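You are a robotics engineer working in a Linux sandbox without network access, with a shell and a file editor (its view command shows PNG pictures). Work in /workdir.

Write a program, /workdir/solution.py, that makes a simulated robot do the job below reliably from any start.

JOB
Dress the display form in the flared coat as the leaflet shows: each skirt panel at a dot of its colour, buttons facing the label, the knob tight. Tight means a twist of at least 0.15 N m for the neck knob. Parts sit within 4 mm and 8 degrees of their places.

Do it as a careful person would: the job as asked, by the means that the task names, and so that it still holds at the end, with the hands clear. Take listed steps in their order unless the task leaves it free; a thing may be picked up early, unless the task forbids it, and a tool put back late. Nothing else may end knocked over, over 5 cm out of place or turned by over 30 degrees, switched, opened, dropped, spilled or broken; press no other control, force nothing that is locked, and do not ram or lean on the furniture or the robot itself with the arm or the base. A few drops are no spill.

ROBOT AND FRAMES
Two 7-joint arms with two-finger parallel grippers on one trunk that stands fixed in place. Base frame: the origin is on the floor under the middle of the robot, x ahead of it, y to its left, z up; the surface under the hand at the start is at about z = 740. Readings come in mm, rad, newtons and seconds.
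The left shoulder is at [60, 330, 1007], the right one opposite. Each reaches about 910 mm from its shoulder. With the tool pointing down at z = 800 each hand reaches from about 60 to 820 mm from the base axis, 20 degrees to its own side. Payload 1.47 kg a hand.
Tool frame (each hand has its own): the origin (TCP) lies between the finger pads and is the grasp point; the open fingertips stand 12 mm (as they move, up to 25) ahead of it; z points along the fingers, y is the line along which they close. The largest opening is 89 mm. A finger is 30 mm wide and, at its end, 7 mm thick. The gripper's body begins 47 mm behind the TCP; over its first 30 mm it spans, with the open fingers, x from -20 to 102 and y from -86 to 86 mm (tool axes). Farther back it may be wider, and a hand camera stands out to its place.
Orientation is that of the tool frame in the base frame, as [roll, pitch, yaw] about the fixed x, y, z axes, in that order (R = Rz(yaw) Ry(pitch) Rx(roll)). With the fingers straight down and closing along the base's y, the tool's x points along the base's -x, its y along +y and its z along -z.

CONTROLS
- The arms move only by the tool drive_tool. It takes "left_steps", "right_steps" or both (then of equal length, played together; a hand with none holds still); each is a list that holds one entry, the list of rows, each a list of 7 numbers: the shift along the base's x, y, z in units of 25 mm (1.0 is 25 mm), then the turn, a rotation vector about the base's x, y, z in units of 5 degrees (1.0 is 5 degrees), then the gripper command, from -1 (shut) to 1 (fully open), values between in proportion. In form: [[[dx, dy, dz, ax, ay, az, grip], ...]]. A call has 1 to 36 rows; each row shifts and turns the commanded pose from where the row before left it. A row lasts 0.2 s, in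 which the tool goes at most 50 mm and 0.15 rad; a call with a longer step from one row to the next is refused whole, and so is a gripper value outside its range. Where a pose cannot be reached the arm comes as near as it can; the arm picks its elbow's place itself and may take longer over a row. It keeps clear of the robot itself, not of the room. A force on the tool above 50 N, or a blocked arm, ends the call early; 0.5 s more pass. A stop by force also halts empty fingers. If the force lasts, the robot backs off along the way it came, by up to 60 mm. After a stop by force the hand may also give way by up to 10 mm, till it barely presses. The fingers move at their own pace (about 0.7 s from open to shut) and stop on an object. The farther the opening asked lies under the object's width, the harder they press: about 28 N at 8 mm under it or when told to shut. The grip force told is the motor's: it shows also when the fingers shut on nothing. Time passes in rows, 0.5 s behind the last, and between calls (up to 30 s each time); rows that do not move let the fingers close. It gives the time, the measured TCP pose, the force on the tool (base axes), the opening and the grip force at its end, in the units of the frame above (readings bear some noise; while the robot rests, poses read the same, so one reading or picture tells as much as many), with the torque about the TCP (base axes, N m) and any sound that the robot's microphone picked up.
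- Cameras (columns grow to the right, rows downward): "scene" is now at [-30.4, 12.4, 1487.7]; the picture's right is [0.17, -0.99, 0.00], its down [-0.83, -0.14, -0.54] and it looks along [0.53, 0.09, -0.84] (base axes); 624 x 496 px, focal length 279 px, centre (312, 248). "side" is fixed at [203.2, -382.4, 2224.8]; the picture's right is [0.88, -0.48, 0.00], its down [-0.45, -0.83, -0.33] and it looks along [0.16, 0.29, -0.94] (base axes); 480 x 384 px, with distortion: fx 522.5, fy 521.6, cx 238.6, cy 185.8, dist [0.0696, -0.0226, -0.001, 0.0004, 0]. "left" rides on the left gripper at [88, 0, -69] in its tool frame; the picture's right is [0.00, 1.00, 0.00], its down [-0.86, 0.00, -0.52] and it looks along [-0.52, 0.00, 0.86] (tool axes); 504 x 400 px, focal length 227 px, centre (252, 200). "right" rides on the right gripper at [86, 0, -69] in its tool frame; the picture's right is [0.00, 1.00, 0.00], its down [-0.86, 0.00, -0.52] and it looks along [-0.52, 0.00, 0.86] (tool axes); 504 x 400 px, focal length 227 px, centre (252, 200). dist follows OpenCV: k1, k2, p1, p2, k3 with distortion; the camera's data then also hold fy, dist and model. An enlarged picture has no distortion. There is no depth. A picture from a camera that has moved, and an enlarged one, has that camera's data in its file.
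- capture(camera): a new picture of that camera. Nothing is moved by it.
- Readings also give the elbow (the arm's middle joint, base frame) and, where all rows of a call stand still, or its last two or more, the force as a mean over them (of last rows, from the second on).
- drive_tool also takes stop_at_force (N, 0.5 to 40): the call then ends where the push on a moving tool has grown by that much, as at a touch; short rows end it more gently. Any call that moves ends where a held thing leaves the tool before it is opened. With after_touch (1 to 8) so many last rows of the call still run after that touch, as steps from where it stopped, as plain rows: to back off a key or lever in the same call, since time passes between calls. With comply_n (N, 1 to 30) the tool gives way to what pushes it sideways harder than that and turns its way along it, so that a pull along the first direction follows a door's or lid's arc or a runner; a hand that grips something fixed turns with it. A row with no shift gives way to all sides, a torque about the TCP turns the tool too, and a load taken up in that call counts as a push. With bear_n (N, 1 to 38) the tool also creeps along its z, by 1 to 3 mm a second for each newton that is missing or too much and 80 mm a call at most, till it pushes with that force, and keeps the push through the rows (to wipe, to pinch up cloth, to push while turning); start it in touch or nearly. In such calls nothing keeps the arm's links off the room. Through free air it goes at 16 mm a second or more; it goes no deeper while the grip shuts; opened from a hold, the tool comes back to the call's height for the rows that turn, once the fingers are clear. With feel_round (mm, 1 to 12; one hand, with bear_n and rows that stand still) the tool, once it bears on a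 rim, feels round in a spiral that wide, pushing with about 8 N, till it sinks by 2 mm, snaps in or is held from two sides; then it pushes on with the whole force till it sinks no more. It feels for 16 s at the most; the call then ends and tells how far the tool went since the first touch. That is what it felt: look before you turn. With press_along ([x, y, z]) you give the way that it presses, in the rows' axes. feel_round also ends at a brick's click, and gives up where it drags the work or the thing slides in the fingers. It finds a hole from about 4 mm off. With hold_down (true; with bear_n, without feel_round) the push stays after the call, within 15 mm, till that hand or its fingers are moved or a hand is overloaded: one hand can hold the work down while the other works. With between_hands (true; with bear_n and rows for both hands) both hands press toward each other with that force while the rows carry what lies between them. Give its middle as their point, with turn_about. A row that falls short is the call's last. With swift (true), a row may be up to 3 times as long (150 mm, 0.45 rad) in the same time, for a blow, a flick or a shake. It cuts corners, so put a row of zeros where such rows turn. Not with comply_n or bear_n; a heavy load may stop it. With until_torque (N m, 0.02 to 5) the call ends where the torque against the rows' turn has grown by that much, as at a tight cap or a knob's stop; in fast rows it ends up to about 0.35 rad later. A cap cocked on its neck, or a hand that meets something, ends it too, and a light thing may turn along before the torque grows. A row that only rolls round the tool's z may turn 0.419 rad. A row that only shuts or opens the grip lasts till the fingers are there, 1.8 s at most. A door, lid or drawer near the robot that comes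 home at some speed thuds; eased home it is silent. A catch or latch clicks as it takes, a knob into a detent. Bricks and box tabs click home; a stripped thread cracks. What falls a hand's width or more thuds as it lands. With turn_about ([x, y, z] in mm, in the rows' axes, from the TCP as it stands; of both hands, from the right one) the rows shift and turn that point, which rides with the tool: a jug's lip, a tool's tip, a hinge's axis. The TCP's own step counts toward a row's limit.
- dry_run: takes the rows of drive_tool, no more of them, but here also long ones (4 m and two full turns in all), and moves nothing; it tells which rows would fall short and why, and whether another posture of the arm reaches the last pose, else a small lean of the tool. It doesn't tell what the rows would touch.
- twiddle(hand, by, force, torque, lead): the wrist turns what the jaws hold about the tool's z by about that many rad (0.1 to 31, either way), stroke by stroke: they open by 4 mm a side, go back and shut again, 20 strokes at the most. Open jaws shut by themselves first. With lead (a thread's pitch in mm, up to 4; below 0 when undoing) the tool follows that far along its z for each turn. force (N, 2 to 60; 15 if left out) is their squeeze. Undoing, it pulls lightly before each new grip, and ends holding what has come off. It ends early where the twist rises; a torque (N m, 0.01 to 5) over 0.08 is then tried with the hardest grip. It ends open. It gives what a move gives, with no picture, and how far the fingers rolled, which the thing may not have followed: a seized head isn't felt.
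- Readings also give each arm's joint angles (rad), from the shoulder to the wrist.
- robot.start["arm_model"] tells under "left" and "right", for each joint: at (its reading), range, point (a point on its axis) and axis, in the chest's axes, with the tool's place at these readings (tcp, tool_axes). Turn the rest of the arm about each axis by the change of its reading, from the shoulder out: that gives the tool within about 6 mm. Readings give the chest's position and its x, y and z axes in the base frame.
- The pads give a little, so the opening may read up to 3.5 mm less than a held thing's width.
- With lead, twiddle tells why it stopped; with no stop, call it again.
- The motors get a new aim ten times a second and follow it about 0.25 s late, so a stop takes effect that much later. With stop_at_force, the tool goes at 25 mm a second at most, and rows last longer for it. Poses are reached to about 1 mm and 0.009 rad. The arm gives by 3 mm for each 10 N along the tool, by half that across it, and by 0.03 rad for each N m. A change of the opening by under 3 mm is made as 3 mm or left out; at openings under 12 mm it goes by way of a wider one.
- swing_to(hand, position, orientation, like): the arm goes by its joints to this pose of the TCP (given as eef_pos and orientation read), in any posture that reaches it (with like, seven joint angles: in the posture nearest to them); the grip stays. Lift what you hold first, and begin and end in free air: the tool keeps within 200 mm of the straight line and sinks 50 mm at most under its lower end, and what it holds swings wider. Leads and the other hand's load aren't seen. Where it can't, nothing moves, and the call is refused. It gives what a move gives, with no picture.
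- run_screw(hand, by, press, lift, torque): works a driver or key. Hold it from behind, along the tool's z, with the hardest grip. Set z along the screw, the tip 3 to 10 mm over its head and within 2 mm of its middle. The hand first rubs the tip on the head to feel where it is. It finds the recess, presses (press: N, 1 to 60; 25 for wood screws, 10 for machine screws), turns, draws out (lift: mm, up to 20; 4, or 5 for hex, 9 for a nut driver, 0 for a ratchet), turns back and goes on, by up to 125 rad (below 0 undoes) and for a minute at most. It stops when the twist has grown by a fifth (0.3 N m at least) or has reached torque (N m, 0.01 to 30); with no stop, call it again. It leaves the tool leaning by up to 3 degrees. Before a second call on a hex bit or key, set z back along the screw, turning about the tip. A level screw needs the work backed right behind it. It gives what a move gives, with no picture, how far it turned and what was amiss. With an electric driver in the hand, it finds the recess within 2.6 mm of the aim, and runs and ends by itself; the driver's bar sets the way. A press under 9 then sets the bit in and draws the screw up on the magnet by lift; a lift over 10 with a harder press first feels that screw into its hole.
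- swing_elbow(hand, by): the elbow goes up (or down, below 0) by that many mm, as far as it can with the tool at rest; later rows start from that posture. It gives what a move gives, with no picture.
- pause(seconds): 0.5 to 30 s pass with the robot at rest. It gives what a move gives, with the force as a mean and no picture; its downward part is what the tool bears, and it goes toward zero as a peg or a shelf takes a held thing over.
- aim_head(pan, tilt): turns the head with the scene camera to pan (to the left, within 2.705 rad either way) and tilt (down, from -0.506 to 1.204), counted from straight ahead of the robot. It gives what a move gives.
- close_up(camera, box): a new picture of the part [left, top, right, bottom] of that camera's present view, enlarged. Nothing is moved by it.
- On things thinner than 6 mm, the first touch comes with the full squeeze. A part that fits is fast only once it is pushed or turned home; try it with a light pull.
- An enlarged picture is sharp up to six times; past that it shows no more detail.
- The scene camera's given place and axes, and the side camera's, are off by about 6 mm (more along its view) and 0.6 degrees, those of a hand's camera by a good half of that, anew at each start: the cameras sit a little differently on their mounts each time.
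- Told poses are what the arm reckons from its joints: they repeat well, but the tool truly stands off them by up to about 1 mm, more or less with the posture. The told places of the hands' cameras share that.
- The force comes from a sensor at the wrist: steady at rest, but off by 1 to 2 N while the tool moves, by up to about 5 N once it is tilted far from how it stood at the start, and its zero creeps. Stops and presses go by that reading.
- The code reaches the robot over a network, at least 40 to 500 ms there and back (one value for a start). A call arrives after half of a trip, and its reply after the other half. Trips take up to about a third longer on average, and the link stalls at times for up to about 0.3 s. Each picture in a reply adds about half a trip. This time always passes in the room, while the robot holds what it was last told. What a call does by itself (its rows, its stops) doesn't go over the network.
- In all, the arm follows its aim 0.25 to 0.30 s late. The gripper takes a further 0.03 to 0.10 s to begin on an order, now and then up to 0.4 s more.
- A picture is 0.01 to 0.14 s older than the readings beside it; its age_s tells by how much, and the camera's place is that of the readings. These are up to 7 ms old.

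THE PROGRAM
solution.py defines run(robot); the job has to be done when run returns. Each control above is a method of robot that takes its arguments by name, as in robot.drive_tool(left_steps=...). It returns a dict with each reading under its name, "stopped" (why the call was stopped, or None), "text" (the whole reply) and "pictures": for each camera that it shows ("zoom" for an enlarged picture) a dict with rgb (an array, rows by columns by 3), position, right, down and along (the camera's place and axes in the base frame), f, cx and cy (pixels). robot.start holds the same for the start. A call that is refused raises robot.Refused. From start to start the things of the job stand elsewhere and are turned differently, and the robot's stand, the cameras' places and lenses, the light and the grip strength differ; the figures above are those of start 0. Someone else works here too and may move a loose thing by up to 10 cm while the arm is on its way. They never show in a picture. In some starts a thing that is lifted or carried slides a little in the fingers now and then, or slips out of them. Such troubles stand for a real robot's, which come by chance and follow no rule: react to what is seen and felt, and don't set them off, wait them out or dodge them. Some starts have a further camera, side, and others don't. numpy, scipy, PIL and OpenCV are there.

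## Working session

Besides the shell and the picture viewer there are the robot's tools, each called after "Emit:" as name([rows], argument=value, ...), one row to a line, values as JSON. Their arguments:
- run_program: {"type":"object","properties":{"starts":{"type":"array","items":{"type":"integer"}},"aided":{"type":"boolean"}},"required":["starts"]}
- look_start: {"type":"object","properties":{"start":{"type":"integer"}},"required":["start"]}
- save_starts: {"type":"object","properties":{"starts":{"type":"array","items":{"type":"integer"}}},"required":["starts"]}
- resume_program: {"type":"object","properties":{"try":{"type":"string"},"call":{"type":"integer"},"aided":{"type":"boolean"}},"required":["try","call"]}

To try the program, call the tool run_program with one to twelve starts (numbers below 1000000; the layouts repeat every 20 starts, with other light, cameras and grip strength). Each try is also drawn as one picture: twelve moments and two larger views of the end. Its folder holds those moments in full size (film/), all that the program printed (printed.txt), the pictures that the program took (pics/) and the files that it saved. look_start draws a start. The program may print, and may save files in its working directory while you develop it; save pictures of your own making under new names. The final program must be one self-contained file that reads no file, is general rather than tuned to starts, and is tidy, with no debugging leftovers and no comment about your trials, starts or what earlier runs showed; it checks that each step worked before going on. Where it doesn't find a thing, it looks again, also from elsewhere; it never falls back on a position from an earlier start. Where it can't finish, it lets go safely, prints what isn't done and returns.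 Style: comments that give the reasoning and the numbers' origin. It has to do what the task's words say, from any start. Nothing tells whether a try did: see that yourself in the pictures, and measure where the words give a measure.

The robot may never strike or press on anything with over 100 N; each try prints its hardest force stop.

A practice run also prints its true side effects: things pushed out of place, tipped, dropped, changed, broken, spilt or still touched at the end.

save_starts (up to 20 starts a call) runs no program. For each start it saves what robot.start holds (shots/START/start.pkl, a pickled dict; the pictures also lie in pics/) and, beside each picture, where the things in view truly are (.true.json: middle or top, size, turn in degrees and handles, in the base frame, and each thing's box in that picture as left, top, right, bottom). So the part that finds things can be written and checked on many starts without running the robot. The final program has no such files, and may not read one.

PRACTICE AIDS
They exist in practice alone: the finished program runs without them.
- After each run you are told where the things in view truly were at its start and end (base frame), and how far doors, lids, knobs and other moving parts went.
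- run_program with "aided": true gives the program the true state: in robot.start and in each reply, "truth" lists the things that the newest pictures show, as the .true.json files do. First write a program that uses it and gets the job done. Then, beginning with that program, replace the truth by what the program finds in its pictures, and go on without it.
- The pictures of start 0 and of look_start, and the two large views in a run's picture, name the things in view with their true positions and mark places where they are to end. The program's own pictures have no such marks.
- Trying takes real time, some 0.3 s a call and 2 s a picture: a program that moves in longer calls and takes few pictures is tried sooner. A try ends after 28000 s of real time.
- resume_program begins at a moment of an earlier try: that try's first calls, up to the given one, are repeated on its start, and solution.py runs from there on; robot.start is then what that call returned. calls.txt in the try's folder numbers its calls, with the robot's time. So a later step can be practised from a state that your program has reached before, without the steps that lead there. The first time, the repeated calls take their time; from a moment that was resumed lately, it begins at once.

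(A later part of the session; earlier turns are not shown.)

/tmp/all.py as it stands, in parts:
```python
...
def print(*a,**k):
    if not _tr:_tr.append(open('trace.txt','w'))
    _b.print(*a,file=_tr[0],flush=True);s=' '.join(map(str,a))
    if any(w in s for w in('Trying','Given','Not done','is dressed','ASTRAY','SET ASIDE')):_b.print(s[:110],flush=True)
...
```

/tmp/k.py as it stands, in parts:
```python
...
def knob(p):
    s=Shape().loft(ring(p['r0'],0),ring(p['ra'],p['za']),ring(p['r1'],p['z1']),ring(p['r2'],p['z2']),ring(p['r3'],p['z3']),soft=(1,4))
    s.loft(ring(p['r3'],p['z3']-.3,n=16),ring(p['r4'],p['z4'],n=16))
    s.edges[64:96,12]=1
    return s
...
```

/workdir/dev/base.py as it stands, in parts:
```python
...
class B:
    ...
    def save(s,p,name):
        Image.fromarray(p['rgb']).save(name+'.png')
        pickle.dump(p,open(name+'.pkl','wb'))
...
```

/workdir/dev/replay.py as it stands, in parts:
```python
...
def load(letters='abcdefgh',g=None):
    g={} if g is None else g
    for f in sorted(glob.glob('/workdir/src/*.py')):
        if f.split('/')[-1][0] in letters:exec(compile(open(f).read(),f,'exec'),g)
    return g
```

```bash
cd /workdir && fs=""; for d in runs/038_*; do f=$(ls $d/pics/*.png | tail -3 | head -1); cp $f /tmp/k_$(basename $d).png; fs="$fs /tmp/k_$(basename $d).png"; done; python3 - <<E
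from PIL import Image, ImageDraw
fs="$fs".split()
W=Image.new('RGB',(1600,1200))
for k,f in enumerate(fs):
    i=Image.open(f).convert('RGB');i.thumbnail((400,400));ImageDraw.Draw(i).text((3,3),f[-12:],fill=(0,255,255));W.paste(i,(k%4*400,k//4*400))
W.save('/tmp/m.png')
E
sed -n 650,700p runs/038_start185/calls.txt | cut -c1-200 | tr '\n' ';'; ls runs/038_start185/pics/*.png | tail -30 | xargs -n1 basename | tr '\n' ' '
```

```text
650 1228.5 s drive_tool;651 1229.8 s drive_tool;652 1232.2 s drive_tool;653 1232.4 s close_up;654 1232.6 s close_up;655 1235.0 s swing_to;656 1237.2 s swing_to;657 1237.4 s close_up;658 1237.6 s close_up;659 1240.7 s drive_tool;660 1240.9 s close_up;661 1243.7 s drive_tool;662 1243.8 s close_up;663 1307.7 s twiddle;664 1307.9 s close_up;665 1308.1 s close_up;666 1310.3 s drive_tool;667 1371.3 s twiddle;668 1371.4 s close_up;669 1371.7 s close_up;670 1373.5 s drive_tool;671 1434.0 s twiddle;672 1434.2 s close_up;673 1434.4 s close_up;674 1436.3 s drive_tool;675 1489.2 s twiddle;676 1489.4 s close_up;677 1489.6 s close_up;678 1491.6 s drive_tool;679 1559.4 s twiddle;680 1559.6 s close_up;681 1559.8 s close_up;682 1561.9 s drive_tool;683 1630.0 s twiddle;684 1630.1 s close_up;685 1630.3 s close_up;686 1632.5 s drive_tool;687 1698.4 s twiddle;688 1698.5 s close_up;689 1698.7 s close_up;690 1700.7 s drive_tool;691 1728.5 s twiddle;692 1728.7 s close_up;693 1728.9 s close_up;694 1730.6 s drive_tool;695 1732.1 s drive_tool;696 1732.2 s close_up;697 1732.4 s close_up;698 1734.6 s swing_to;699 1737.2 s swing_to;700 1739.1 s swing_to;702_zoom.png 706_zoom.png 707_zoom.png 713_zoom.png 714_zoom.png 717_zoom.png 718_zoom.png 720_zoom.png 722_zoom.png 725_zoom.png 726_zoom.png 729_zoom.png 730_zoom.png 734_zoom.png 735_zoom.png 738_zoom.png 739_zoom.png 743_zoom.png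 744_zoom.png 747_zoom.png 748_zoom.png 752_zoom.png 753_zoom.png 756_zoom.png 757_zoom.png 760_zoom.png 761_zoom.png 767_zoom.png 772_zoom.png 775_zoom.png 
```

View /tmp/m.png

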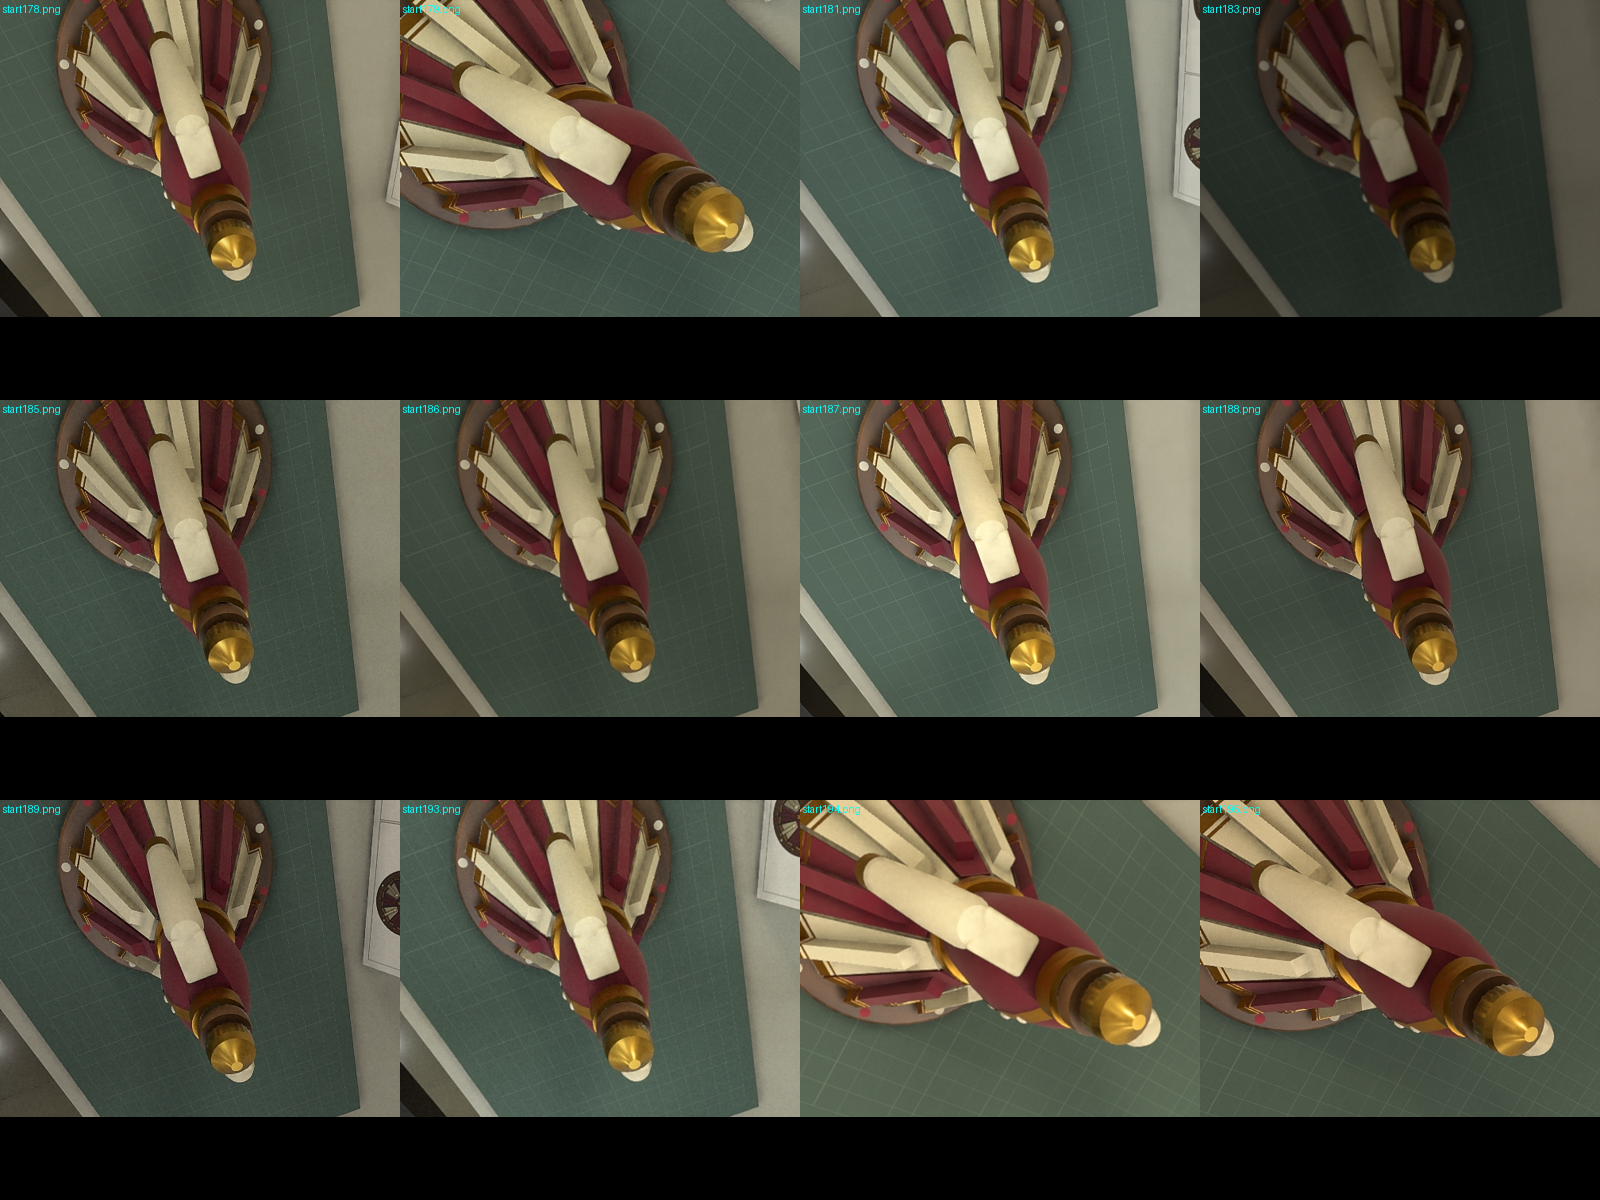

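```bash
cd /workdir && p=runs/038_start185/pics; python3 - <<'E'
from PIL import Image, ImageDraw
import json
p='/workdir/runs/038_start185/pics/'
ns=[720,722,725,729,734,738,743,747,752,756,760]
W=Image.new('RGB',(1600,1000))
for k,n in enumerate(ns):
    i=Image.open(f'{p}{n}_zoom.png').convert('RGB');i.thumbnail((400,333));ImageDraw.Draw(i).text((3,3),str(n),fill=(0,255,255));W.paste(i,(k%4*400,k//4*333))
    j=json.load(open(f'{p}{n}_zoom.json'));print(n,{k:v for k,v in j.items() if k in('position','along','f','camera')})
W.save('/tmp/m.png')
E
```

```text
720 {'position': [422.5, 61.4, 1121.3], 'along': [0.5225, -0.0088, -0.8525], 'f': 561.3}
722 {'position': [422.8, 61.9, 1114.9], 'along': [0.522, -0.0144, -0.8528], 'f': 575.5}
725 {'position': [462.5, -13.5, 1113.6], 'along': [0.2829, 0.4289, -0.8579], 'f': 587.5}
729 {'position': [464.0, -15.2, 1108.9], 'along': [0.2706, 0.445, -0.8537], 'f': 593.6}
734 {'position': [596.9, 57.9, 1108.0], 'along': [-0.5238, 0.0089, -0.8518], 'f': 593.6}
738 {'position': [596.3, 57.4, 1107.8], 'along': [-0.5181, 0.0129, -0.8552], 'f': 590.4}
743 {'position': [552.2, -16.6, 1108.6], 'along': [-0.2511, 0.4494, -0.8573], 'f': 596.7}
747 {'position': [593.2, 37.0, 1107.0], 'along': [-0.5111, 0.1318, -0.8493], 'f': 590.4}
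752 {'position': [570.4, -3.7, 1108.1], 'along': [-0.3584, 0.3727, -0.856], 'f': 594.3}
756 {'position': [587.8, 97.1, 1109.1], 'along': [-0.4674, -0.2221, -0.8557], 'f': 593.6}
760 {'position': [587.8, 96.8, 1141.9], 'along': [-0.4672, -0.2222, -0.8558], 'f': 734.4}
```

View /tmp/m.png

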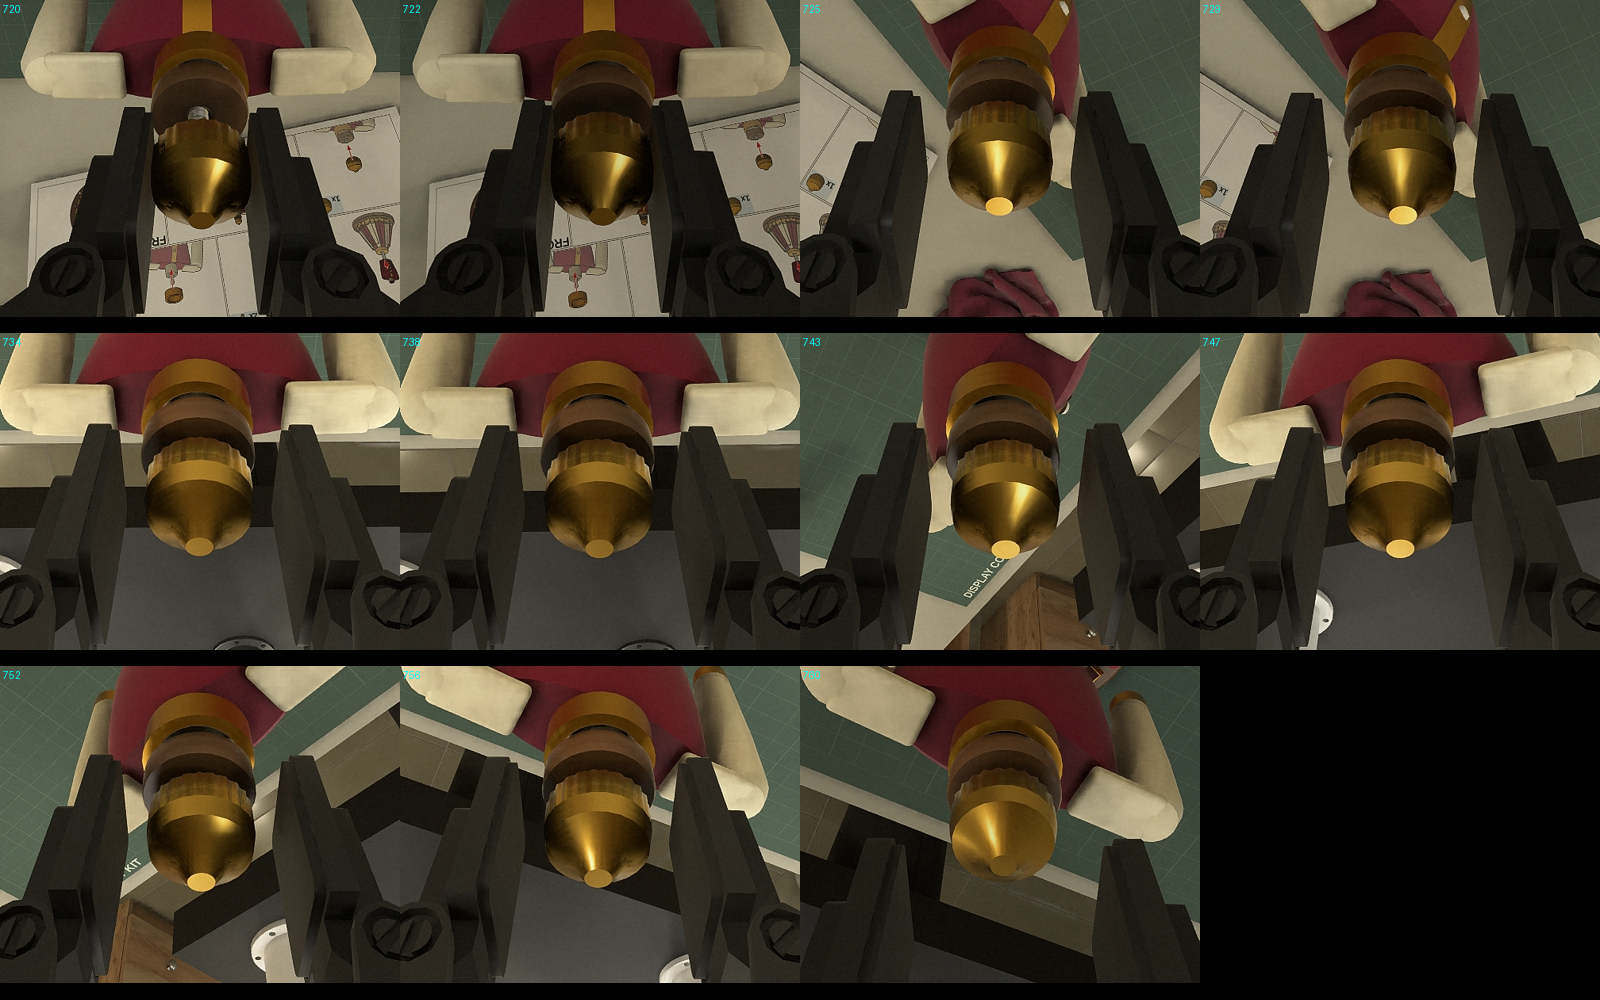

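```bash
cd /workdir && sed -n 660,666p runs/038_start185/calls.txt; cat > solution.py <<'E'
def run(robot):
    s=robot.start
    print({k:v for k,v in s.items() if k not in ('pictures','arm_model','text')})
    for i in range(5):
        r=robot.twiddle(hand='left', by=31, lead=1.0, torque=0.24)
        print(i, r['stopped']); print(r['text'])
        if r['stopped'] and 'twist' in r['stopped']: break
E
cat runs/038_start185/pics/722_zoom.json | head -c 600
```

```text
660 1240.9 s close_up
661 1243.7 s drive_tool
662 1243.8 s close_up
663 1307.7 s twiddle
664 1307.9 s close_up
665 1308.1 s close_up
666 1310.3 s drive_tool
{"position": [422.8, 61.9, 1114.9], "right": [0.0297, 0.9996, 0.0014], "down": [0.8524, -0.026, 0.5223], "along": [0.522, -0.0144, -0.8528], "f": 575.5, "cx": 243.1, "cy": 63.3, "age_s": 0.126}
```

```bash
cd /workdir && cat > solution.py <<'E'
def run(robot):
    s=robot.start
    try:
        r=robot.pause(seconds=0.5)
    except Exception as e:
        print(e)
    hand=min(('left','right'),key=lambda h:abs(r[h+'_eef_pos'][0]-510)+abs(r[h+'_eef_pos'][1]-60))
    print(hand, r[hand+'_eef_pos'], r[hand+'_width'])
    for i in range(5):
        r=robot.twiddle(hand=hand, by=31, lead=1.0, torque=0.24)
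        print(i, r['stopped']); print([l for l in r['text'].splitlines() if not l.startswith(('left' if hand=='right' else 'right','chest','head',hand+'_joint',hand+'_elbow'))])
        if r['stopped'] and 'twist' in r['stopped']: break
E
```

```text
(no output)
```

Emit:
resume_program(try="038_start185", call=662)

```text
start 185: the program ran to its end; ended at 1518 s after 6 calls; force stops 0; side effects: none; picture: runs/039_start185/film.png
truly, at the start (base frame, mm): skirt panel middle [358.0, 273.0, 755.0], turned 180.0 degrees; skirt panel middle [424.0, 273.0, 755.0], turned 180.0 degrees; skirt panel middle [490.0, 273.0, 755.0], turned 180.0 degrees; skirt panel middle [556.0, 273.0, 755.0], turned 180.0 degrees; skirt panel middle [622.0, 273.0, 755.0], turned 180.0 degrees; skirt panel middle [358.0, -153.0, 755.0], turned 0.0 degrees; skirt panel middle [424.0, -153.0, 755.0], turned 0.0 degrees; skirt panel middle [490.0, -153.0, 755.0], turned 0.0 degrees; skirt panel middle [556.0, -153.0, 755.0], turned 0.0 degrees; skirt panel middle [622.0, -153.0, 755.0], turned 0.0 degrees; coat sleeve middle [570.0, 457.0, 816.0], turned 90.0 degrees; coat sleeve middle [570.0, 393.0, 816.0], turned -90.0 degrees; waist belt middle [320.0, -16.0, 755.0], turned 135.0 degrees; coat bodice middle [415.0, 542.0, 790.0], turned 107.0 degrees; stand collar middle [507.0, -297.0, 755.0], turned -64.0 degrees; neck disc middle [487.0, -385.0, 751.0], turned -158.0 degrees
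truly, at the end (base frame, mm): skirt panel middle [495.0, 111.0, 830.0], turned -163.0 degrees; skirt panel middle [458.0, 61.0, 830.0], turned -91.0 degrees; skirt panel middle [494.0, 10.0, 830.0], turned -19.0 degrees; skirt panel middle [553.0, 91.0, 830.0], turned 125.0 degrees; skirt panel middle [552.0, 28.0, 830.0], turned 53.0 degrees; skirt panel middle [468.0, 30.0, 830.0], turned -55.0 degrees; skirt panel middle [526.0, 10.0, 830.0], turned 17.0 degrees; skirt panel middle [563.0, 59.0, 830.0], turned 89.0 degrees; skirt panel middle [527.0, 111.0, 830.0], turned 161.0 degrees; skirt panel middle [468.0, 92.0, 830.0], turned -127.0 degrees; coat sleeve middle [511.0, 109.0, 941.0], turned 89.0 degrees; coat sleeve middle [510.0, 10.0, 941.0], turned -91.0 degrees; waist belt middle [511.0, 60.0, 898.0], turned 101.0 degrees; coat bodice middle [510.0, 60.0, 954.0], turned -91.0 degrees; stand collar middle [510.0, 59.0, 993.0], turned -12.0 degrees; neck disc middle [511.0, 60.0, 1008.0], turned -68.0 degrees
right [510.4, 59.9, 1045.8] 25.5
0 None
['time: 1293.1', 'right_eef_pos: [510.2, 59.9, 1042.6]', 'right_orientation: [-3.131, 0.007, -2.131]', 'right_contact_force: [0.0, -0.3, 0.1]', 'right_mean force: [-0.04, -0.27, 0.11]', 'right_wrist_torque: [0.03, 0.01, 0.01]', 'right_width: 38.9', 'right_grasp_force: 0.1', 'fingers rolled: 20.944', 'strokes: 7']
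1 None
['time: 1352.9', 'right_eef_pos: [509.9, 60.0, 1040.5]', 'right_orientation: [-3.122, 0.009, -2.141]', 'right_contact_force: [-0.1, -0.5, 0.3]', 'right_mean force: [0.03, -0.36, 0.25]', 'right_wrist_torque: [0.07, 0.0, 0.01]', 'right_width: 38.9', 'right_grasp_force: 0.2', 'fingers rolled: 15.708', 'strokes: 6']
2 it turns too hard, or the strokes slip, at about 0.20 N m
['time: 1377.4', 'right_eef_pos: [510.6, 60.0, 1040.1]', 'right_orientation: [-3.138, -0.01, -0.533]', 'right_contact_force: [-0.1, -0.3, 0.3]', 'right_mean force: [-0.08, -0.34, 0.32]', 'right_wrist_torque: [0.04, 0.0, 0.01]', 'right_width: 38.9', 'right_grasp_force: 0.1', 'fingers rolled: 1.501', 'strokes: 3', 'stopped: it turns too hard, or the strokes slip, at about 0.20 N m']
3 None
['time: 1452.4', 'right_eef_pos: [510.6, 60.2, 1038.0]', 'right_orientation: [3.134, -0.007, 0.003]', 'right_contact_force: [-0.1, -0.4, 0.2]', 'right_mean force: [-0.1, -0.39, 0.15]', 'right_wrist_torque: [0.05, 0.0, 0.02]', 'right_width: 38.9', 'right_grasp_force: 0.1', 'fingers rolled: 8.884', 'strokes: 10']
4 the twist at the wrist rose to the torque asked for
['time: 1517.7', 'right_eef_pos: [509.6, 60.3, 1038.2]', 'right_orientation: [3.14, -0.016, -0.529]', 'right_contact_force: [-0.2, -0.3, 0.2]', 'right_mean force: [-0.2, -0.27, 0.3]', 'right_wrist_torque: [0.04, -0.02, 0.02]', 'right_width: 38.9', 'right_grasp_force: 0.1', 'fingers rolled: 9.512', 'strokes: 8', 'stopped: the twist at the wrist rose to the torque asked for']
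```

```bash
cd /workdir && cat > solution.py <<'E'
import numpy as np
def run(robot):
    hand='right'
    def show(tag,r):
        print(tag, r['stopped'], round(r['time']), r[hand+'_eef_pos'], np.round(r[hand+'_orientation'],3), r[hand+'_wrist_torque'], r[hand+'_width'], r[hand+'_grasp_force'], r.get('fingers rolled'), r.get('strokes'))
        return r
    for i in range(5):
        r=show(i,robot.twiddle(hand=hand, by=31, lead=1.0, torque=0.24, force=60))
        if r['stopped']: break
    print(list(r.keys()))
    drive=lambda rows,**k:robot.drive_tool(**{hand+'_steps':[rows]},**k)
    show('open',robot.pause(seconds=1))
    show('shut',drive([[0,0,0,0,0,0,-1]]*3))
    for i in range(12):
        show('roll',drive([[0,0,0,0,0,-0.4,-1]]+[[0,0,0,0,0,0,-1]]*2))
    show('open',drive([[0,0,0,0,0,0,-0.1]]*3))
E
```

```text
(no output)
```

Emit:
resume_program(try="038_start185", call=662)

```text
start 185: the program ran to its end; ended at 1564 s after 20 calls; force stops 0; side effects: form knob is still touched; picture: runs/040_start185/film.png
truly, at the start (base frame, mm): skirt panel middle [358.0, 273.0, 755.0], turned 180.0 degrees; skirt panel middle [424.0, 273.0, 755.0], turned 180.0 degrees; skirt panel middle [490.0, 273.0, 755.0], turned 180.0 degrees; skirt panel middle [556.0, 273.0, 755.0], turned 180.0 degrees; skirt panel middle [622.0, 273.0, 755.0], turned 180.0 degrees; skirt panel middle [358.0, -153.0, 755.0], turned 0.0 degrees; skirt panel middle [424.0, -153.0, 755.0], turned 0.0 degrees; skirt panel middle [490.0, -153.0, 755.0], turned 0.0 degrees; skirt panel middle [556.0, -153.0, 755.0], turned 0.0 degrees; skirt panel middle [622.0, -153.0, 755.0], turned 0.0 degrees; coat sleeve middle [570.0, 457.0, 816.0], turned 90.0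 degrees; coat sleeve middle [570.0, 393.0, 816.0], turned -90.0 degrees; waist belt middle [320.0, -16.0, 755.0], turned 135.0 degrees; coat bodice middle [415.0, 542.0, 790.0], turned 107.0 degrees; stand collar middle [507.0, -297.0, 755.0], turned -64.0 degrees; neck disc middle [487.0, -385.0, 751.0], turned -158.0 degrees
truly, at the end (base frame, mm): skirt panel middle [523.0, 137.0, 832.0], turned 179.0 degrees; skirt panel middle [472.0, 102.0, 833.0], turned -109.0 degrees; skirt panel middle [490.0, 42.0, 834.0], turned -37.0 degrees; skirt panel middle [571.0, 100.0, 832.0], turned 107.0 degrees; skirt panel middle [551.0, 41.0, 834.0], turned 35.0 degrees; skirt panel middle [472.0, 68.0, 834.0], turned -73.0 degrees; skirt panel middle [520.0, 32.0, 834.0], turned -1.0 degrees; skirt panel middle [571.0, 67.0, 833.0], turned 71.0 degrees; skirt panel middle [553.0, 127.0, 832.0], turned 143.0 degrees; skirt panel middle [492.0, 128.0, 832.0], turned -145.0 degrees; coat sleeve middle [538.0, 133.0, 943.0], turned 71.0 degrees; coat sleeve middle [507.0, 40.0, 945.0], turned -109.0 degrees; waist belt middle [522.0, 85.0, 900.0], turned 83.0 degrees; coat bodice middle [522.0, 87.0, 956.0], turned -109.0 degrees; stand collar middle [523.0, 88.0, 995.0], turned -33.0 degrees; neck disc middle [523.0, 88.0, 1011.0], turned -86.0 degrees
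0 None 1298 [510.0, 60.1, 1043.3] [-3.124  0.005 -2.124] [0.03, 0.01, 0.01] 38.9 0.2 20.944 7
1 None 1364 [510.5, 60.2, 1040.6] [-3.131e+00  1.000e-03 -2.131e+00] [0.03, 0.02, 0.01] 38.9 0.1 15.708 6
2 None 1436 [510.3, 59.6, 1038.9] [-3.131e+00 -2.000e-03 -2.136e+00] [0.04, 0.01, 0.01] 38.9 0.2 15.708 6
3 None 1498 [511.0, 58.9, 1038.4] [-3.129 -0.007 -1.95 ] [0.05, -0.06, 0.01] 39.1 0.1 12.392 5
4 the grip shut on nothing 1544 [501.5, 60.4, 1037.8] [3.141 0.014 0.48 ] [0.04, -0.04, 0.01] 0.0 16.9 3.351 3
['stopped', 'text', 'time', 'left_eef_pos', 'left_orientation', 'left_contact_force', 'left_mean force', 'left_wrist_torque', 'left_width', 'left_grasp_force', 'left_joint angles', 'left_elbow', 'right_eef_pos', 'right_orientation', 'right_contact_force', 'right_mean force', 'right_wrist_torque', 'right_width', 'right_grasp_force', 'right_joint angles', 'right_elbow', 'chest position', 'chest axes', 'head pan, tilt', 'fingers rolled', 'strokes', 'pictures']
open None 1546 [501.5, 60.4, 1037.8] [3.141 0.014 0.48 ] [0.05, -0.04, 0.01] 0.0 16.7 None None
shut None 1547 [501.5, 60.4, 1037.8] [3.141 0.014 0.48 ] [0.05, -0.04, 0.01] 0.0 17.0 None None
roll None 1548 [501.5, 60.4, 1037.8] [3.141 0.014 0.449] [0.03, -0.01, 0.01] 0.0 17.2 None None
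roll None 1549 [501.4, 60.4, 1037.9] [3.141 0.014 0.414] [0.04, -0.05, 0.01] 0.0 17.1 None None
roll None 1551 [501.4, 60.4, 1037.9] [3.141 0.014 0.375] [0.04, -0.04, 0.01] 0.0 16.9 None None
roll None 1552 [501.4, 60.4, 1037.9] [-3.141  0.014  0.344] [0.02, -0.02, 0.01] 0.0 17.4 None None
roll None 1553 [501.5, 60.3, 1037.9] [3.141 0.014 0.304] [0.02, -0.03, 0.01] 0.0 17.1 None None
roll None 1554 [501.5, 60.2, 1038.0] [3.142 0.014 0.269] [0.03, -0.05, 0.01] 0.0 17.1 None None
roll None 1556 [501.4, 60.3, 1038.0] [-3.141  0.014  0.237] [0.04, -0.05, 0.01] 0.0 16.7 None None
roll None 1557 [501.4, 60.3, 1038.1] [-3.14   0.014  0.203] [0.03, -0.03, 0.01] 0.0 17.4 None None
roll None 1558 [501.5, 60.2, 1038.0] [-3.142  0.014  0.168] [0.03, -0.05, 0.01] 0.0 17.1 None None
roll None 1559 [501.5, 60.2, 1038.1] [-3.14   0.014  0.127] [0.01, -0.04, 0.01] 0.0 16.7 None None
roll None 1561 [501.6, 60.9, 1038.0] [-3.141  0.014  0.096] [0.03, -0.02, 0.01] 0.0 17.3 None None
roll None 1562 [501.7, 60.8, 1038.0] [-3.14   0.014  0.061] [0.02, -0.03, 0.01] 0.0 16.8 None None
open None 1564 [502.4, 57.3, 1037.3] [3.14  0.014 0.056] [-0.02, -0.04, -0.03] 40.0 0.1 None None
```

```bash
cd /workdir && cp final_v2.py solution.py && ls runs/*/trace.txt | wc -l; f=$(ls runs/036*/trace.txt | head -1); grep -n -i "twiddle" $f | head -5; sed -n 100,110p $f | cut -c1-250; cat dev/rec.py | head -40; cat dev/t10.py
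```

```text
55
275:[647] twiddle 31 18.5 7 None [661.1, 160.7, 1042.0]
278:[651] twiddle 31 15.533 6 None [660.8, 160.7, 1037.9]
281:[655] twiddle 31 4.049 5 the twist at the wrist rose to the torque asked for [661.1, 160.8, 1038.4]
[269 489s] refit cream panel 0.87 2 moved [ 0.3  0.  -0.4  0.2  2.4 -0.2]
[269 489s] INSPECT cream panel True [ 0.   0.1  0.2  0.1 -0.1  0. ] form [658.8 160.2 764.9] 179.9
[269 489s] checkpoint  551
[273 498s] refit cream panel 0.88 2 moved [-1.5  2.4  0.6  0.3  0.2  0.3]
[276 504s] take cream panel left True cost 0.0 grip [1] w 9.9 F [0.2 0.3 0.5]
[279 507s] refit cream panel 0.91 2 moved [-0.2 -0.4 -0.  -0.1  0.2  0.1]
   carried: strays(direct) 8 dq 8.1
[286 526s] refit cream panel 0.86 2 moved [ 0.1  0.1 -0.1 -0.  -0.  -0. ]
[286 526s]   sight [21.7  1.1 32.6  0.2 -2.6 -0.1] F [ 0.1  0.1 -0.2] w 9.9
[289 529s] refit cream panel 0.75 2 moved [ 0.  -0.1  0.  -0.  -0.   0. ]
[289 529s]   sight [-0.5  0.6 12.3  0.1 -2.7 -0. ] F [-0.1 -0.3 -0.6] w 9.9
import pickle,time as _time
from PIL import Image
np.set_printoptions(precision=2,suppress=True,linewidth=170)
class Recorder:
    """logs every call so that a run can be replayed offline"""
    def __init__(s,robot):
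        s.r=robot;s.start=robot.start;s.Refused=robot.Refused;s.f=open('log.pkl','wb');pickle.dump(s.pack(robot.start),s.f);s.n=0
    def pack(s,r):
        r=dict(r);r['pictures']={k:{**p,'rgb':cv2.imencode('.png',p['rgb'])[1]} for k,p in r.get('pictures',{}).items()};return r
    def __getattr__(s,name):
        def f(**k):
            s.n+=1
            try:r=getattr(s.r,name)(**k)
            except s.Refused as e:
                s.n-=1;pickle.dump((name,k,str(e)),s.f);s.f.flush();raise
            pickle.dump((name,k,s.pack(r)),s.f);s.f.flush();return r
        return f
import builtins as _b
_tr=[]
def print(*a,**k):
    if not _tr:_tr.append(open('trace.txt','w'))
    _b.print(*a,file=_tr[0],flush=True);s=' '.join(map(str,a))
    if any(w in s for w in('Trying','Given','Not done','is dressed','ASTRAY','SET ASIDE')):_b.print(s[:110],flush=True)
_run=run
def run(robot):_run(Recorder(robot))
```

```bash
cd /workdir && ls runs/*/log.pkl | wc -l; python3 - <<'E'
import pickle,glob,numpy as np
seen={}
for f in sorted(glob.glob('/workdir/runs/*/log.pkl')):
    n=f.split('start')[1].split('/')[0]
    F=[];tw=[]
    with open(f,'rb') as h:
        try:
            pickle.load(h)
            while True:
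                name,k,r=pickle.load(h)
                if isinstance(r,dict):
                    for a in('left','right'):
                        if a+'_width' in r and 8<r[a+'_width']<11: F.append(r[a+'_grasp_force'])
                    if name=='twiddle':tw.append((r.get('fingers rolled'),(r['stopped'] or '-')[:9]))
        except Exception as e: pass
    if F and (tw or n not in seen):seen[n]=(round(np.median(F),1),tw)
for n,(F,tw) in sorted(seen.items(),key=lambda x:x[1][0]):print(n,F,[(round(a or 0),b) for a,b in tw])
E
```

```text
79
127 19.9 [(16, '-'), (16, '-'), (12, '-'), (4, 'the twist')]
95 21.8 []
49 22.9 []
16 24.9 [(18, '-'), (15, '-'), (6, 'the twist')]
2 24.9 []
10 25.9 []
145 25.9 [(21, '-'), (16, '-'), (1, 'the twist')]
133 26.9 [(21, '-'), (16, '-'), (2, 'the twist')]
25 27.8 []
57 27.8 []
4 27.8 []
147 27.8 [(19, '-'), (19, '-'), (1, 'the twist')]
0 27.9 [(16, '-'), (16, '-'), (5, 'the twist')]
20 27.9 []
23 27.9 []
41 27.9 []
45 27.9 []
54 27.9 []
68 27.9 [(21, '-'), (16, '-'), (2, 'the twist')]
74 27.9 [(16, '-'), (16, '-'), (6, 'the twist')]
69 27.9 []
81 27.9 []
101 27.9 [(16, '-'), (16, '-'), (6, 'the twist')]
115 27.9 [(21, '-'), (16, '-'), (1, 'the twist')]
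117 27.9 []
129 27.9 [(20, '-'), (16, '-'), (2, 'the twist')]
134 27.9 [(19, '-'), (16, '-'), (3, 'the twist')]
137 27.9 [(19, '-'), (16, '-'), (3, 'the twist')]
12 27.9 []
141 27.9 [(18, '-'), (16, '-'), (4, 'the twist')]
149 27.9 [(16, '-'), (16, '-'), (6, 'the twist')]
155 27.9 [(20, '-'), (16, '-'), (2, 'the twist')]
157 27.9 [(19, '-'), (16, '-'), (3, 'the twist')]
37 28.0 []
43 28.0 []
48 28.0 []
63 28.0 [(16, '-'), (16, '-'), (7, 'the twist')]
106 28.0 [(21, '-'), (16, '-'), (4, 'the twist')]
109 28.0 [(21, '-'), (16, '-'), (2, 'the twist')]
125 28.0 [(21, '-'), (16, '-'), (2, 'the twist')]
```

```bash
cd /workdir && cat > solution.py <<'E'
import numpy as np
def run(robot):
    hand='right'
    def show(tag,r):
        print(tag, r['stopped'], round(r['time']), r[hand+'_eef_pos'], np.round(r[hand+'_orientation'],3)[2], r[hand+'_wrist_torque'][2], r[hand+'_width'], r[hand+'_grasp_force'], r.get('fingers rolled'), r.get('strokes'))
        return r
    for i in range(5):
        r=show(i,robot.twiddle(hand=hand, by=31, lead=1.0, torque=0.24))
        if r['stopped']: break
    drive=lambda rows,**k:robot.drive_tool(**{hand+'_steps':[rows]},**k)
    show('open',robot.pause(seconds=1))
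    show('shut',drive([[0,0,0,0,0,0,-1]]*3))
    for i in range(9):
        show('tighten',drive([[0,0,0,0,0,-0.3,-1]]+[[0,0,0,0,0,0,-1]]*2))
    show('open',drive([[0,0,0,0,0,0,-0.1]]*3))
    show('shut',drive([[0,0,0,0,0,0,-1]]*3))
    for i in range(14):
        show('undo',drive([[0,0,0,0,0,0.3,-1]]+[[0,0,0,0,0,0,-1]]*2))
    show('open',drive([[0,0,0,0,0,0,-0.1]]*3))
E
```

```text
(no output)
```

Emit:
resume_program(try="038_start185", call=662)

```text
start 185: the program ran to its end; ended at 1423 s after 31 calls; force stops 0; side effects: none; picture: runs/041_start185/film.png
truly, at the start (base frame, mm): skirt panel middle [358.0, 273.0, 755.0], turned 180.0 degrees; skirt panel middle [424.0, 273.0, 755.0], turned 180.0 degrees; skirt panel middle [490.0, 273.0, 755.0], turned 180.0 degrees; skirt panel middle [556.0, 273.0, 755.0], turned 180.0 degrees; skirt panel middle [622.0, 273.0, 755.0], turned 180.0 degrees; skirt panel middle [358.0, -153.0, 755.0], turned 0.0 degrees; skirt panel middle [424.0, -153.0, 755.0], turned 0.0 degrees; skirt panel middle [490.0, -153.0, 755.0], turned 0.0 degrees; skirt panel middle [556.0, -153.0, 755.0], turned 0.0 degrees; skirt panel middle [622.0, -153.0, 755.0], turned 0.0 degrees; coat sleeve middle [570.0, 457.0, 816.0], turned 90.0 degrees; coat sleeve middle [570.0, 393.0, 816.0], turned -90.0 degrees; waist belt middle [320.0, -16.0, 755.0], turned 135.0 degrees; coat bodice middle [415.0, 542.0, 790.0], turned 107.0 degrees; stand collar middle [507.0, -297.0, 755.0], turned -64.0 degrees; neck disc middle [487.0, -385.0, 751.0], turned -158.0 degrees
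truly, at the end (base frame, mm): skirt panel middle [495.0, 111.0, 830.0], turned -163.0 degrees; skirt panel middle [458.0, 61.0, 830.0], turned -91.0 degrees; skirt panel middle [494.0, 10.0, 830.0], turned -19.0 degrees; skirt panel middle [552.0, 91.0, 830.0], turned 125.0 degrees; skirt panel middle [552.0, 29.0, 830.0], turned 54.0 degrees; skirt panel middle [468.0, 29.0, 830.0], turned -55.0 degrees; skirt panel middle [526.0, 10.0, 830.0], turned 17.0 degrees; skirt panel middle [563.0, 60.0, 830.0], turned 89.0 degrees; skirt panel middle [527.0, 111.0, 830.0], turned 161.0 degrees; skirt panel middle [468.0, 92.0, 830.0], turned -127.0 degrees; coat sleeve middle [511.0, 109.0, 941.0], turned 89.0 degrees; coat sleeve middle [510.0, 11.0, 941.0], turned -91.0 degrees; waist belt middle [511.0, 60.0, 898.0], turned 102.0 degrees; coat bodice middle [510.0, 60.0, 954.0], turned -91.0 degrees; stand collar middle [510.0, 59.0, 993.0], turned -11.0 degrees; neck disc middle [511.0, 60.0, 1008.0], turned -67.0 degrees
0 None 1291 [510.1, 60.2, 1043.0] -2.138 0.01 38.9 0.2 20.944 7
1 None 1351 [510.2, 60.0, 1040.0] -2.136 0.01 38.9 0.1 15.708 6
2 the twist at the wrist rose to the torque asked for 1386 [511.0, 60.3, 1039.1] 0.347 0.01 38.9 0.2 3.473 4
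open None 1388 [511.0, 60.3, 1039.1] 0.347 0.01 38.9 0.1 None None
shut None 1390 [511.0, 60.3, 1039.1] 0.347 0.01 25.5 20.9 None None
tighten None 1391 [511.0, 60.3, 1039.1] 0.326 0.08 25.5 21.2 None None
tighten None 1392 [510.9, 60.2, 1039.1] 0.302 0.09 25.5 20.8 None None
tighten None 1394 [511.0, 60.2, 1039.1] 0.278 0.08 25.5 20.9 None None
tighten None 1395 [511.0, 60.2, 1039.1] 0.248 0.1 25.5 21.2 None None
tighten None 1396 [511.0, 60.2, 1039.1] 0.223 0.13 25.5 21.2 None None
tighten None 1397 [511.1, 60.2, 1039.1] 0.199 0.12 25.5 20.7 None None
tighten None 1398 [511.1, 60.2, 1039.1] 0.173 0.17 25.5 21.2 None None
tighten None 1400 [511.1, 60.1, 1039.1] 0.148 0.13 25.5 20.9 None None
tighten None 1401 [511.1, 60.1, 1039.1] 0.122 0.14 25.5 20.6 None None
open None 1402 [511.1, 60.1, 1039.1] 0.114 0.02 40.0 0.1 None None
shut None 1404 [511.1, 60.1, 1039.1] 0.114 0.04 25.5 20.9 None None
undo None 1405 [511.1, 60.1, 1039.1] 0.141 -0.02 25.5 21.1 None None
undo None 1406 [511.2, 60.2, 1039.1] 0.169 -0.04 25.5 20.7 None None
undo None 1408 [511.2, 60.2, 1039.1] 0.189 -0.05 25.5 21.0 None None
undo None 1409 [511.3, 60.2, 1039.1] 0.218 -0.07 25.5 20.8 None None
undo None 1410 [511.3, 60.2, 1039.1] 0.244 -0.07 25.5 21.1 None None
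undo None 1412 [511.3, 60.3, 1039.1] 0.269 -0.07 25.5 20.4 None None
undo None 1413 [511.3, 60.3, 1039.1] 0.295 -0.11 25.5 21.0 None None
undo None 1414 [511.4, 60.3, 1039.1] 0.317 -0.1 25.5 21.5 None None
undo None 1415 [511.4, 60.4, 1039.1] 0.346 -0.11 25.5 20.7 None None
undo None 1417 [511.4, 60.4, 1039.1] 0.372 -0.1 25.5 21.4 None None
undo None 1418 [511.4, 60.4, 1039.1] 0.4 -0.11 25.5 21.1 None None
undo None 1419 [511.4, 60.4, 1039.1] 0.424 -0.08 25.5 20.8 None None
undo None 1420 [511.4, 60.4, 1039.0] 0.45 -0.04 25.5 21.1 None None
undo None 1422 [511.3, 60.5, 1039.0] 0.478 -0.07 25.5 21.0 None None
open None 1423 [511.3, 60.5, 1039.0] 0.478 0.01 39.6 0.0 None None
```

```bash
cd /workdir && cat > solution.py <<'E'
import numpy as np, cv2, pickle
def run(robot):
    r=robot.pause(seconds=0.5)
    hand=min(('left','right'),key=lambda h:abs(r[h+'_eef_pos'][2]-1045)+abs(r[h+'_width']-25.5))
    log=[]
    def show(tag,r,pic=False):
        print(tag, r['stopped'], round(r['time']), np.round(r[hand+'_orientation'],3)[2], r[hand+'_wrist_torque'][2], r[hand+'_width'], r[hand+'_grasp_force'], r.get('fingers rolled',''), r.get('strokes',''))
        if pic:
            c=robot.close_up(camera=hand,box=[200,190,304,272]);log.append((tag,{k:v for k,v in r.items() if k!='pictures'},c['pictures']['zoom'],c[hand+'_wrist_torque']))
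        return r
    for i in range(5):
        r=show(i,robot.twiddle(hand=hand, by=31, lead=1.0, torque=0.24))
        if r['stopped']: break
    drive=lambda rows,**k:robot.drive_tool(**{hand+'_steps':[rows]},**k)
    show('open',robot.pause(seconds=1),1)
    show('shut',drive([[0,0,0,0,0,0,-1]]*3),1)
    for i in range(10):
        show('tighten',drive([[0,0,0,0,0,-0.4,-1]]+[[0,0,0,0,0,0,-1]]*2),1)
    show('open',drive([[0,0,0,0,0,0,-0.1]]*3),1)
    show('shut',drive([[0,0,0,0,0,0,-1]]*3),1)
    for i in range(14):
        show('undo',drive([[0,0,0,0,0,0.4,-1]]+[[0,0,0,0,0,0,-1]]*2),1)
    show('open',drive([[0,0,0,0,0,0,-0.1]]*3),1)
    pickle.dump(log,open('knob.pkl','wb'))
E
cp solution.py dev/knobprobe.py
```

```text
(no output)
```

Emit:
resume_program(try="038_start185", call=662)

```text
start 185: the program crashed; ended at 1391 s after 6 calls; force stops 0; side effects: none; picture: runs/042_start185/film.png
truly, at the start (base frame, mm): skirt panel middle [358.0, 273.0, 755.0], turned 180.0 degrees; skirt panel middle [424.0, 273.0, 755.0], turned 180.0 degrees; skirt panel middle [490.0, 273.0, 755.0], turned 180.0 degrees; skirt panel middle [556.0, 273.0, 755.0], turned 180.0 degrees; skirt panel middle [622.0, 273.0, 755.0], turned 180.0 degrees; skirt panel middle [358.0, -153.0, 755.0], turned 0.0 degrees; skirt panel middle [424.0, -153.0, 755.0], turned 0.0 degrees; skirt panel middle [490.0, -153.0, 755.0], turned 0.0 degrees; skirt panel middle [556.0, -153.0, 755.0], turned 0.0 degrees; skirt panel middle [622.0, -153.0, 755.0], turned 0.0 degrees; coat sleeve middle [570.0, 457.0, 816.0], turned 90.0 degrees; coat sleeve middle [570.0, 393.0, 816.0], turned -90.0 degrees; waist belt middle [320.0, -16.0, 755.0], turned 135.0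 degrees; coat bodice middle [415.0, 542.0, 790.0], turned 107.0 degrees; stand collar middle [507.0, -297.0, 755.0], turned -64.0 degrees; neck disc middle [487.0, -385.0, 751.0], turned -158.0 degrees
truly, at the end (base frame, mm): skirt panel middle [495.0, 111.0, 830.0], turned -163.0 degrees; skirt panel middle [458.0, 61.0, 830.0], turned -91.0 degrees; skirt panel middle [494.0, 10.0, 830.0], turned -19.0 degrees; skirt panel middle [552.0, 91.0, 830.0], turned 125.0 degrees; skirt panel middle [552.0, 29.0, 830.0], turned 53.0 degrees; skirt panel middle [468.0, 29.0, 830.0], turned -55.0 degrees; skirt panel middle [526.0, 10.0, 830.0], turned 17.0 degrees; skirt panel middle [562.0, 60.0, 830.0], turned 89.0 degrees; skirt panel middle [526.0, 111.0, 830.0], turned 161.0 degrees; skirt panel middle [468.0, 92.0, 830.0], turned -127.0 degrees; coat sleeve middle [511.0, 109.0, 941.0], turned 89.0 degrees; coat sleeve middle [510.0, 11.0, 941.0], turned -91.0 degrees; waist belt middle [511.0, 60.0, 898.0], turned 102.0 degrees; coat bodice middle [510.0, 60.0, 954.0], turned -91.0 degrees; stand collar middle [510.0, 59.0, 993.0], turned -11.0 degrees; neck disc middle [511.0, 60.0, 1008.0], turned -67.0 degrees
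0 None 1293 -2.131 0.01 38.9 0.0 20.944 7
1 None 1353 -2.138 0.01 38.9 0.0 15.708 6
2 the twist at the wrist rose to the torque asked for 1389 0.352 0.01 38.9 0.0 3.473 4
open None 1391 0.352 0.01 38.9 0.0  
Traceback (most recent call last):
  File "solution.py", line 15, in run
    show('open',robot.pause(seconds=1),1)
    ~~~~^^^^^^^^^^^^^^^^^^^^^^^^^^^^^^^^^
  File "solution.py", line 9, in show
    c=robot.close_up(camera=hand,box=[200,190,304,272]);log.append((tag,{k:v for k,v in r.items() if k!='pictures'},c['pictures']['zoom'],c[hand+'_wrist_torque']))
                                                                                                                                          ~^^^^^^^^^^^^^^^^^^^^^^
KeyError: 'right_wrist_torque'
```

```bash
cd /workdir && sed -i "s/,c\[hand+'_wrist_torque'\]))/))/" dev/knobprobe.py && cp dev/knobprobe.py solution.py
```

```text
(no output)
```

Emit:
resume_program(try="038_start185", call=662)

```text
start 185: the program ran to its end; ended at 1422 s after 62 calls; force stops 0; side effects: none; picture: runs/043_start185/film.png
truly, at the start (base frame, mm): skirt panel middle [358.0, 273.0, 755.0], turned 180.0 degrees; skirt panel middle [424.0, 273.0, 755.0], turned 180.0 degrees; skirt panel middle [490.0, 273.0, 755.0], turned 180.0 degrees; skirt panel middle [556.0, 273.0, 755.0], turned 180.0 degrees; skirt panel middle [622.0, 273.0, 755.0], turned 180.0 degrees; skirt panel middle [358.0, -153.0, 755.0], turned 0.0 degrees; skirt panel middle [424.0, -153.0, 755.0], turned 0.0 degrees; skirt panel middle [490.0, -153.0, 755.0], turned 0.0 degrees; skirt panel middle [556.0, -153.0, 755.0], turned 0.0 degrees; skirt panel middle [622.0, -153.0, 755.0], turned 0.0 degrees; coat sleeve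 middle [570.0, 457.0, 816.0], turned 90.0 degrees; coat sleeve middle [570.0, 393.0, 816.0], turned -90.0 degrees; waist belt middle [320.0, -16.0, 755.0], turned 135.0 degrees; coat bodice middle [415.0, 542.0, 790.0], turned 107.0 degrees; stand collar middle [507.0, -297.0, 755.0], turned -64.0 degrees; neck disc middle [487.0, -385.0, 751.0], turned -158.0 degrees
truly, at the end (base frame, mm): skirt panel middle [495.0, 111.0, 830.0], turned -163.0 degrees; skirt panel middle [458.0, 61.0, 830.0], turned -91.0 degrees; skirt panel middle [494.0, 10.0, 830.0], turned -19.0 degrees; skirt panel middle [552.0, 91.0, 830.0], turned 126.0 degrees; skirt panel middle [552.0, 29.0, 830.0], turned 53.0 degrees; skirt panel middle [468.0, 29.0, 830.0], turned -55.0 degrees; skirt panel middle [526.0, 10.0, 830.0], turned 17.0 degrees; skirt panel middle [562.0, 60.0, 830.0], turned 89.0 degrees; skirt panel middle [526.0, 111.0, 830.0], turned 161.0 degrees; skirt panel middle [468.0, 92.0, 830.0], turned -127.0 degrees; coat sleeve middle [511.0, 110.0, 941.0], turned 89.0 degrees; coat sleeve middle [510.0, 11.0, 941.0], turned -91.0 degrees; waist belt middle [511.0, 60.0, 898.0], turned 102.0 degrees; coat bodice middle [510.0, 60.0, 954.0], turned -91.0 degrees; stand collar middle [510.0, 59.0, 993.0], turned -11.0 degrees; neck disc middle [511.0, 60.0, 1008.0], turned -67.0 degrees
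0 None 1293 -2.131 0.01 38.9 0.2 20.944 7
1 None 1353 -2.142 0.01 38.9 0.1 15.708 6
2 it turns too hard, or the strokes slip, at about 0.20 N m 1377 -0.533 0.01 38.9 0.1 1.501 3
open None 1379 -0.533 0.01 38.9 0.1  
shut None 1381 -0.533 0.02 25.5 20.6  
tighten None 1382 -0.566 0.12 25.5 20.9  
tighten None 1384 -0.599 0.14 25.5 21.0  
tighten None 1385 -0.632 0.17 25.5 20.7  
tighten None 1387 -0.665 0.11 25.5 21.2  
tighten None 1388 -0.701 0.12 26.0 21.2  
tighten None 1390 -0.738 0.11 26.0 20.7  
tighten None 1391 -0.772 0.1 26.0 21.0  
tighten None 1392 -0.808 0.09 26.0 20.8  
tighten None 1394 -0.843 0.09 25.5 20.3  
tighten None 1395 -0.88 0.06 25.5 20.8  
open None 1397 -0.88 0.01 40.0 0.0  
shut None 1399 -0.88 0.0 25.5 20.8  
undo None 1400 -0.848 -0.07 25.5 21.0  
undo None 1402 -0.813 -0.08 25.5 21.0  
undo None 1403 -0.778 -0.09 25.5 21.0  
undo None 1405 -0.745 -0.07 25.5 21.5  
undo None 1406 -0.71 -0.07 25.5 20.8  
undo None 1408 -0.675 -0.06 25.5 21.4  
undo None 1409 -0.639 -0.06 25.5 21.2  
undo None 1411 -0.605 -0.05 25.5 20.7  
undo None 1412 -0.573 -0.04 25.5 20.8  
undo None 1414 -0.536 -0.04 25.5 21.3  
undo None 1415 -0.499 -0.03 25.5 20.5  
undo None 1417 -0.462 -0.03 25.5 21.1  
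undo None 1418 -0.426 -0.02 25.5 20.9  
undo None 1420 -0.393 -0.03 25.5 20.8  
open None 1421 -0.393 0.02 40.0 0.1
```

```bash
cd /workdir && cp final_v2.py solution.py; python3 - <<'E'
import pickle,numpy as np
from PIL import Image,ImageDraw
L=pickle.load(open('/workdir/runs/043_start185/knob.pkl','rb'))
print(len(L),L[0][2]['rgb'].shape)
W=Image.new('RGB',(1512,800))
for k,i in enumerate([0,1,4,11,13,27]):
    im=Image.fromarray(L[i][2]['rgb']);ImageDraw.Draw(im).text((3,3),f'{i} {L[i][0]}',fill=(0,255,255));W.paste(im,(k%3*504,k//3*400))
W.save('/tmp/m.png')
E
```

```text
29 (400, 504, 3)
```

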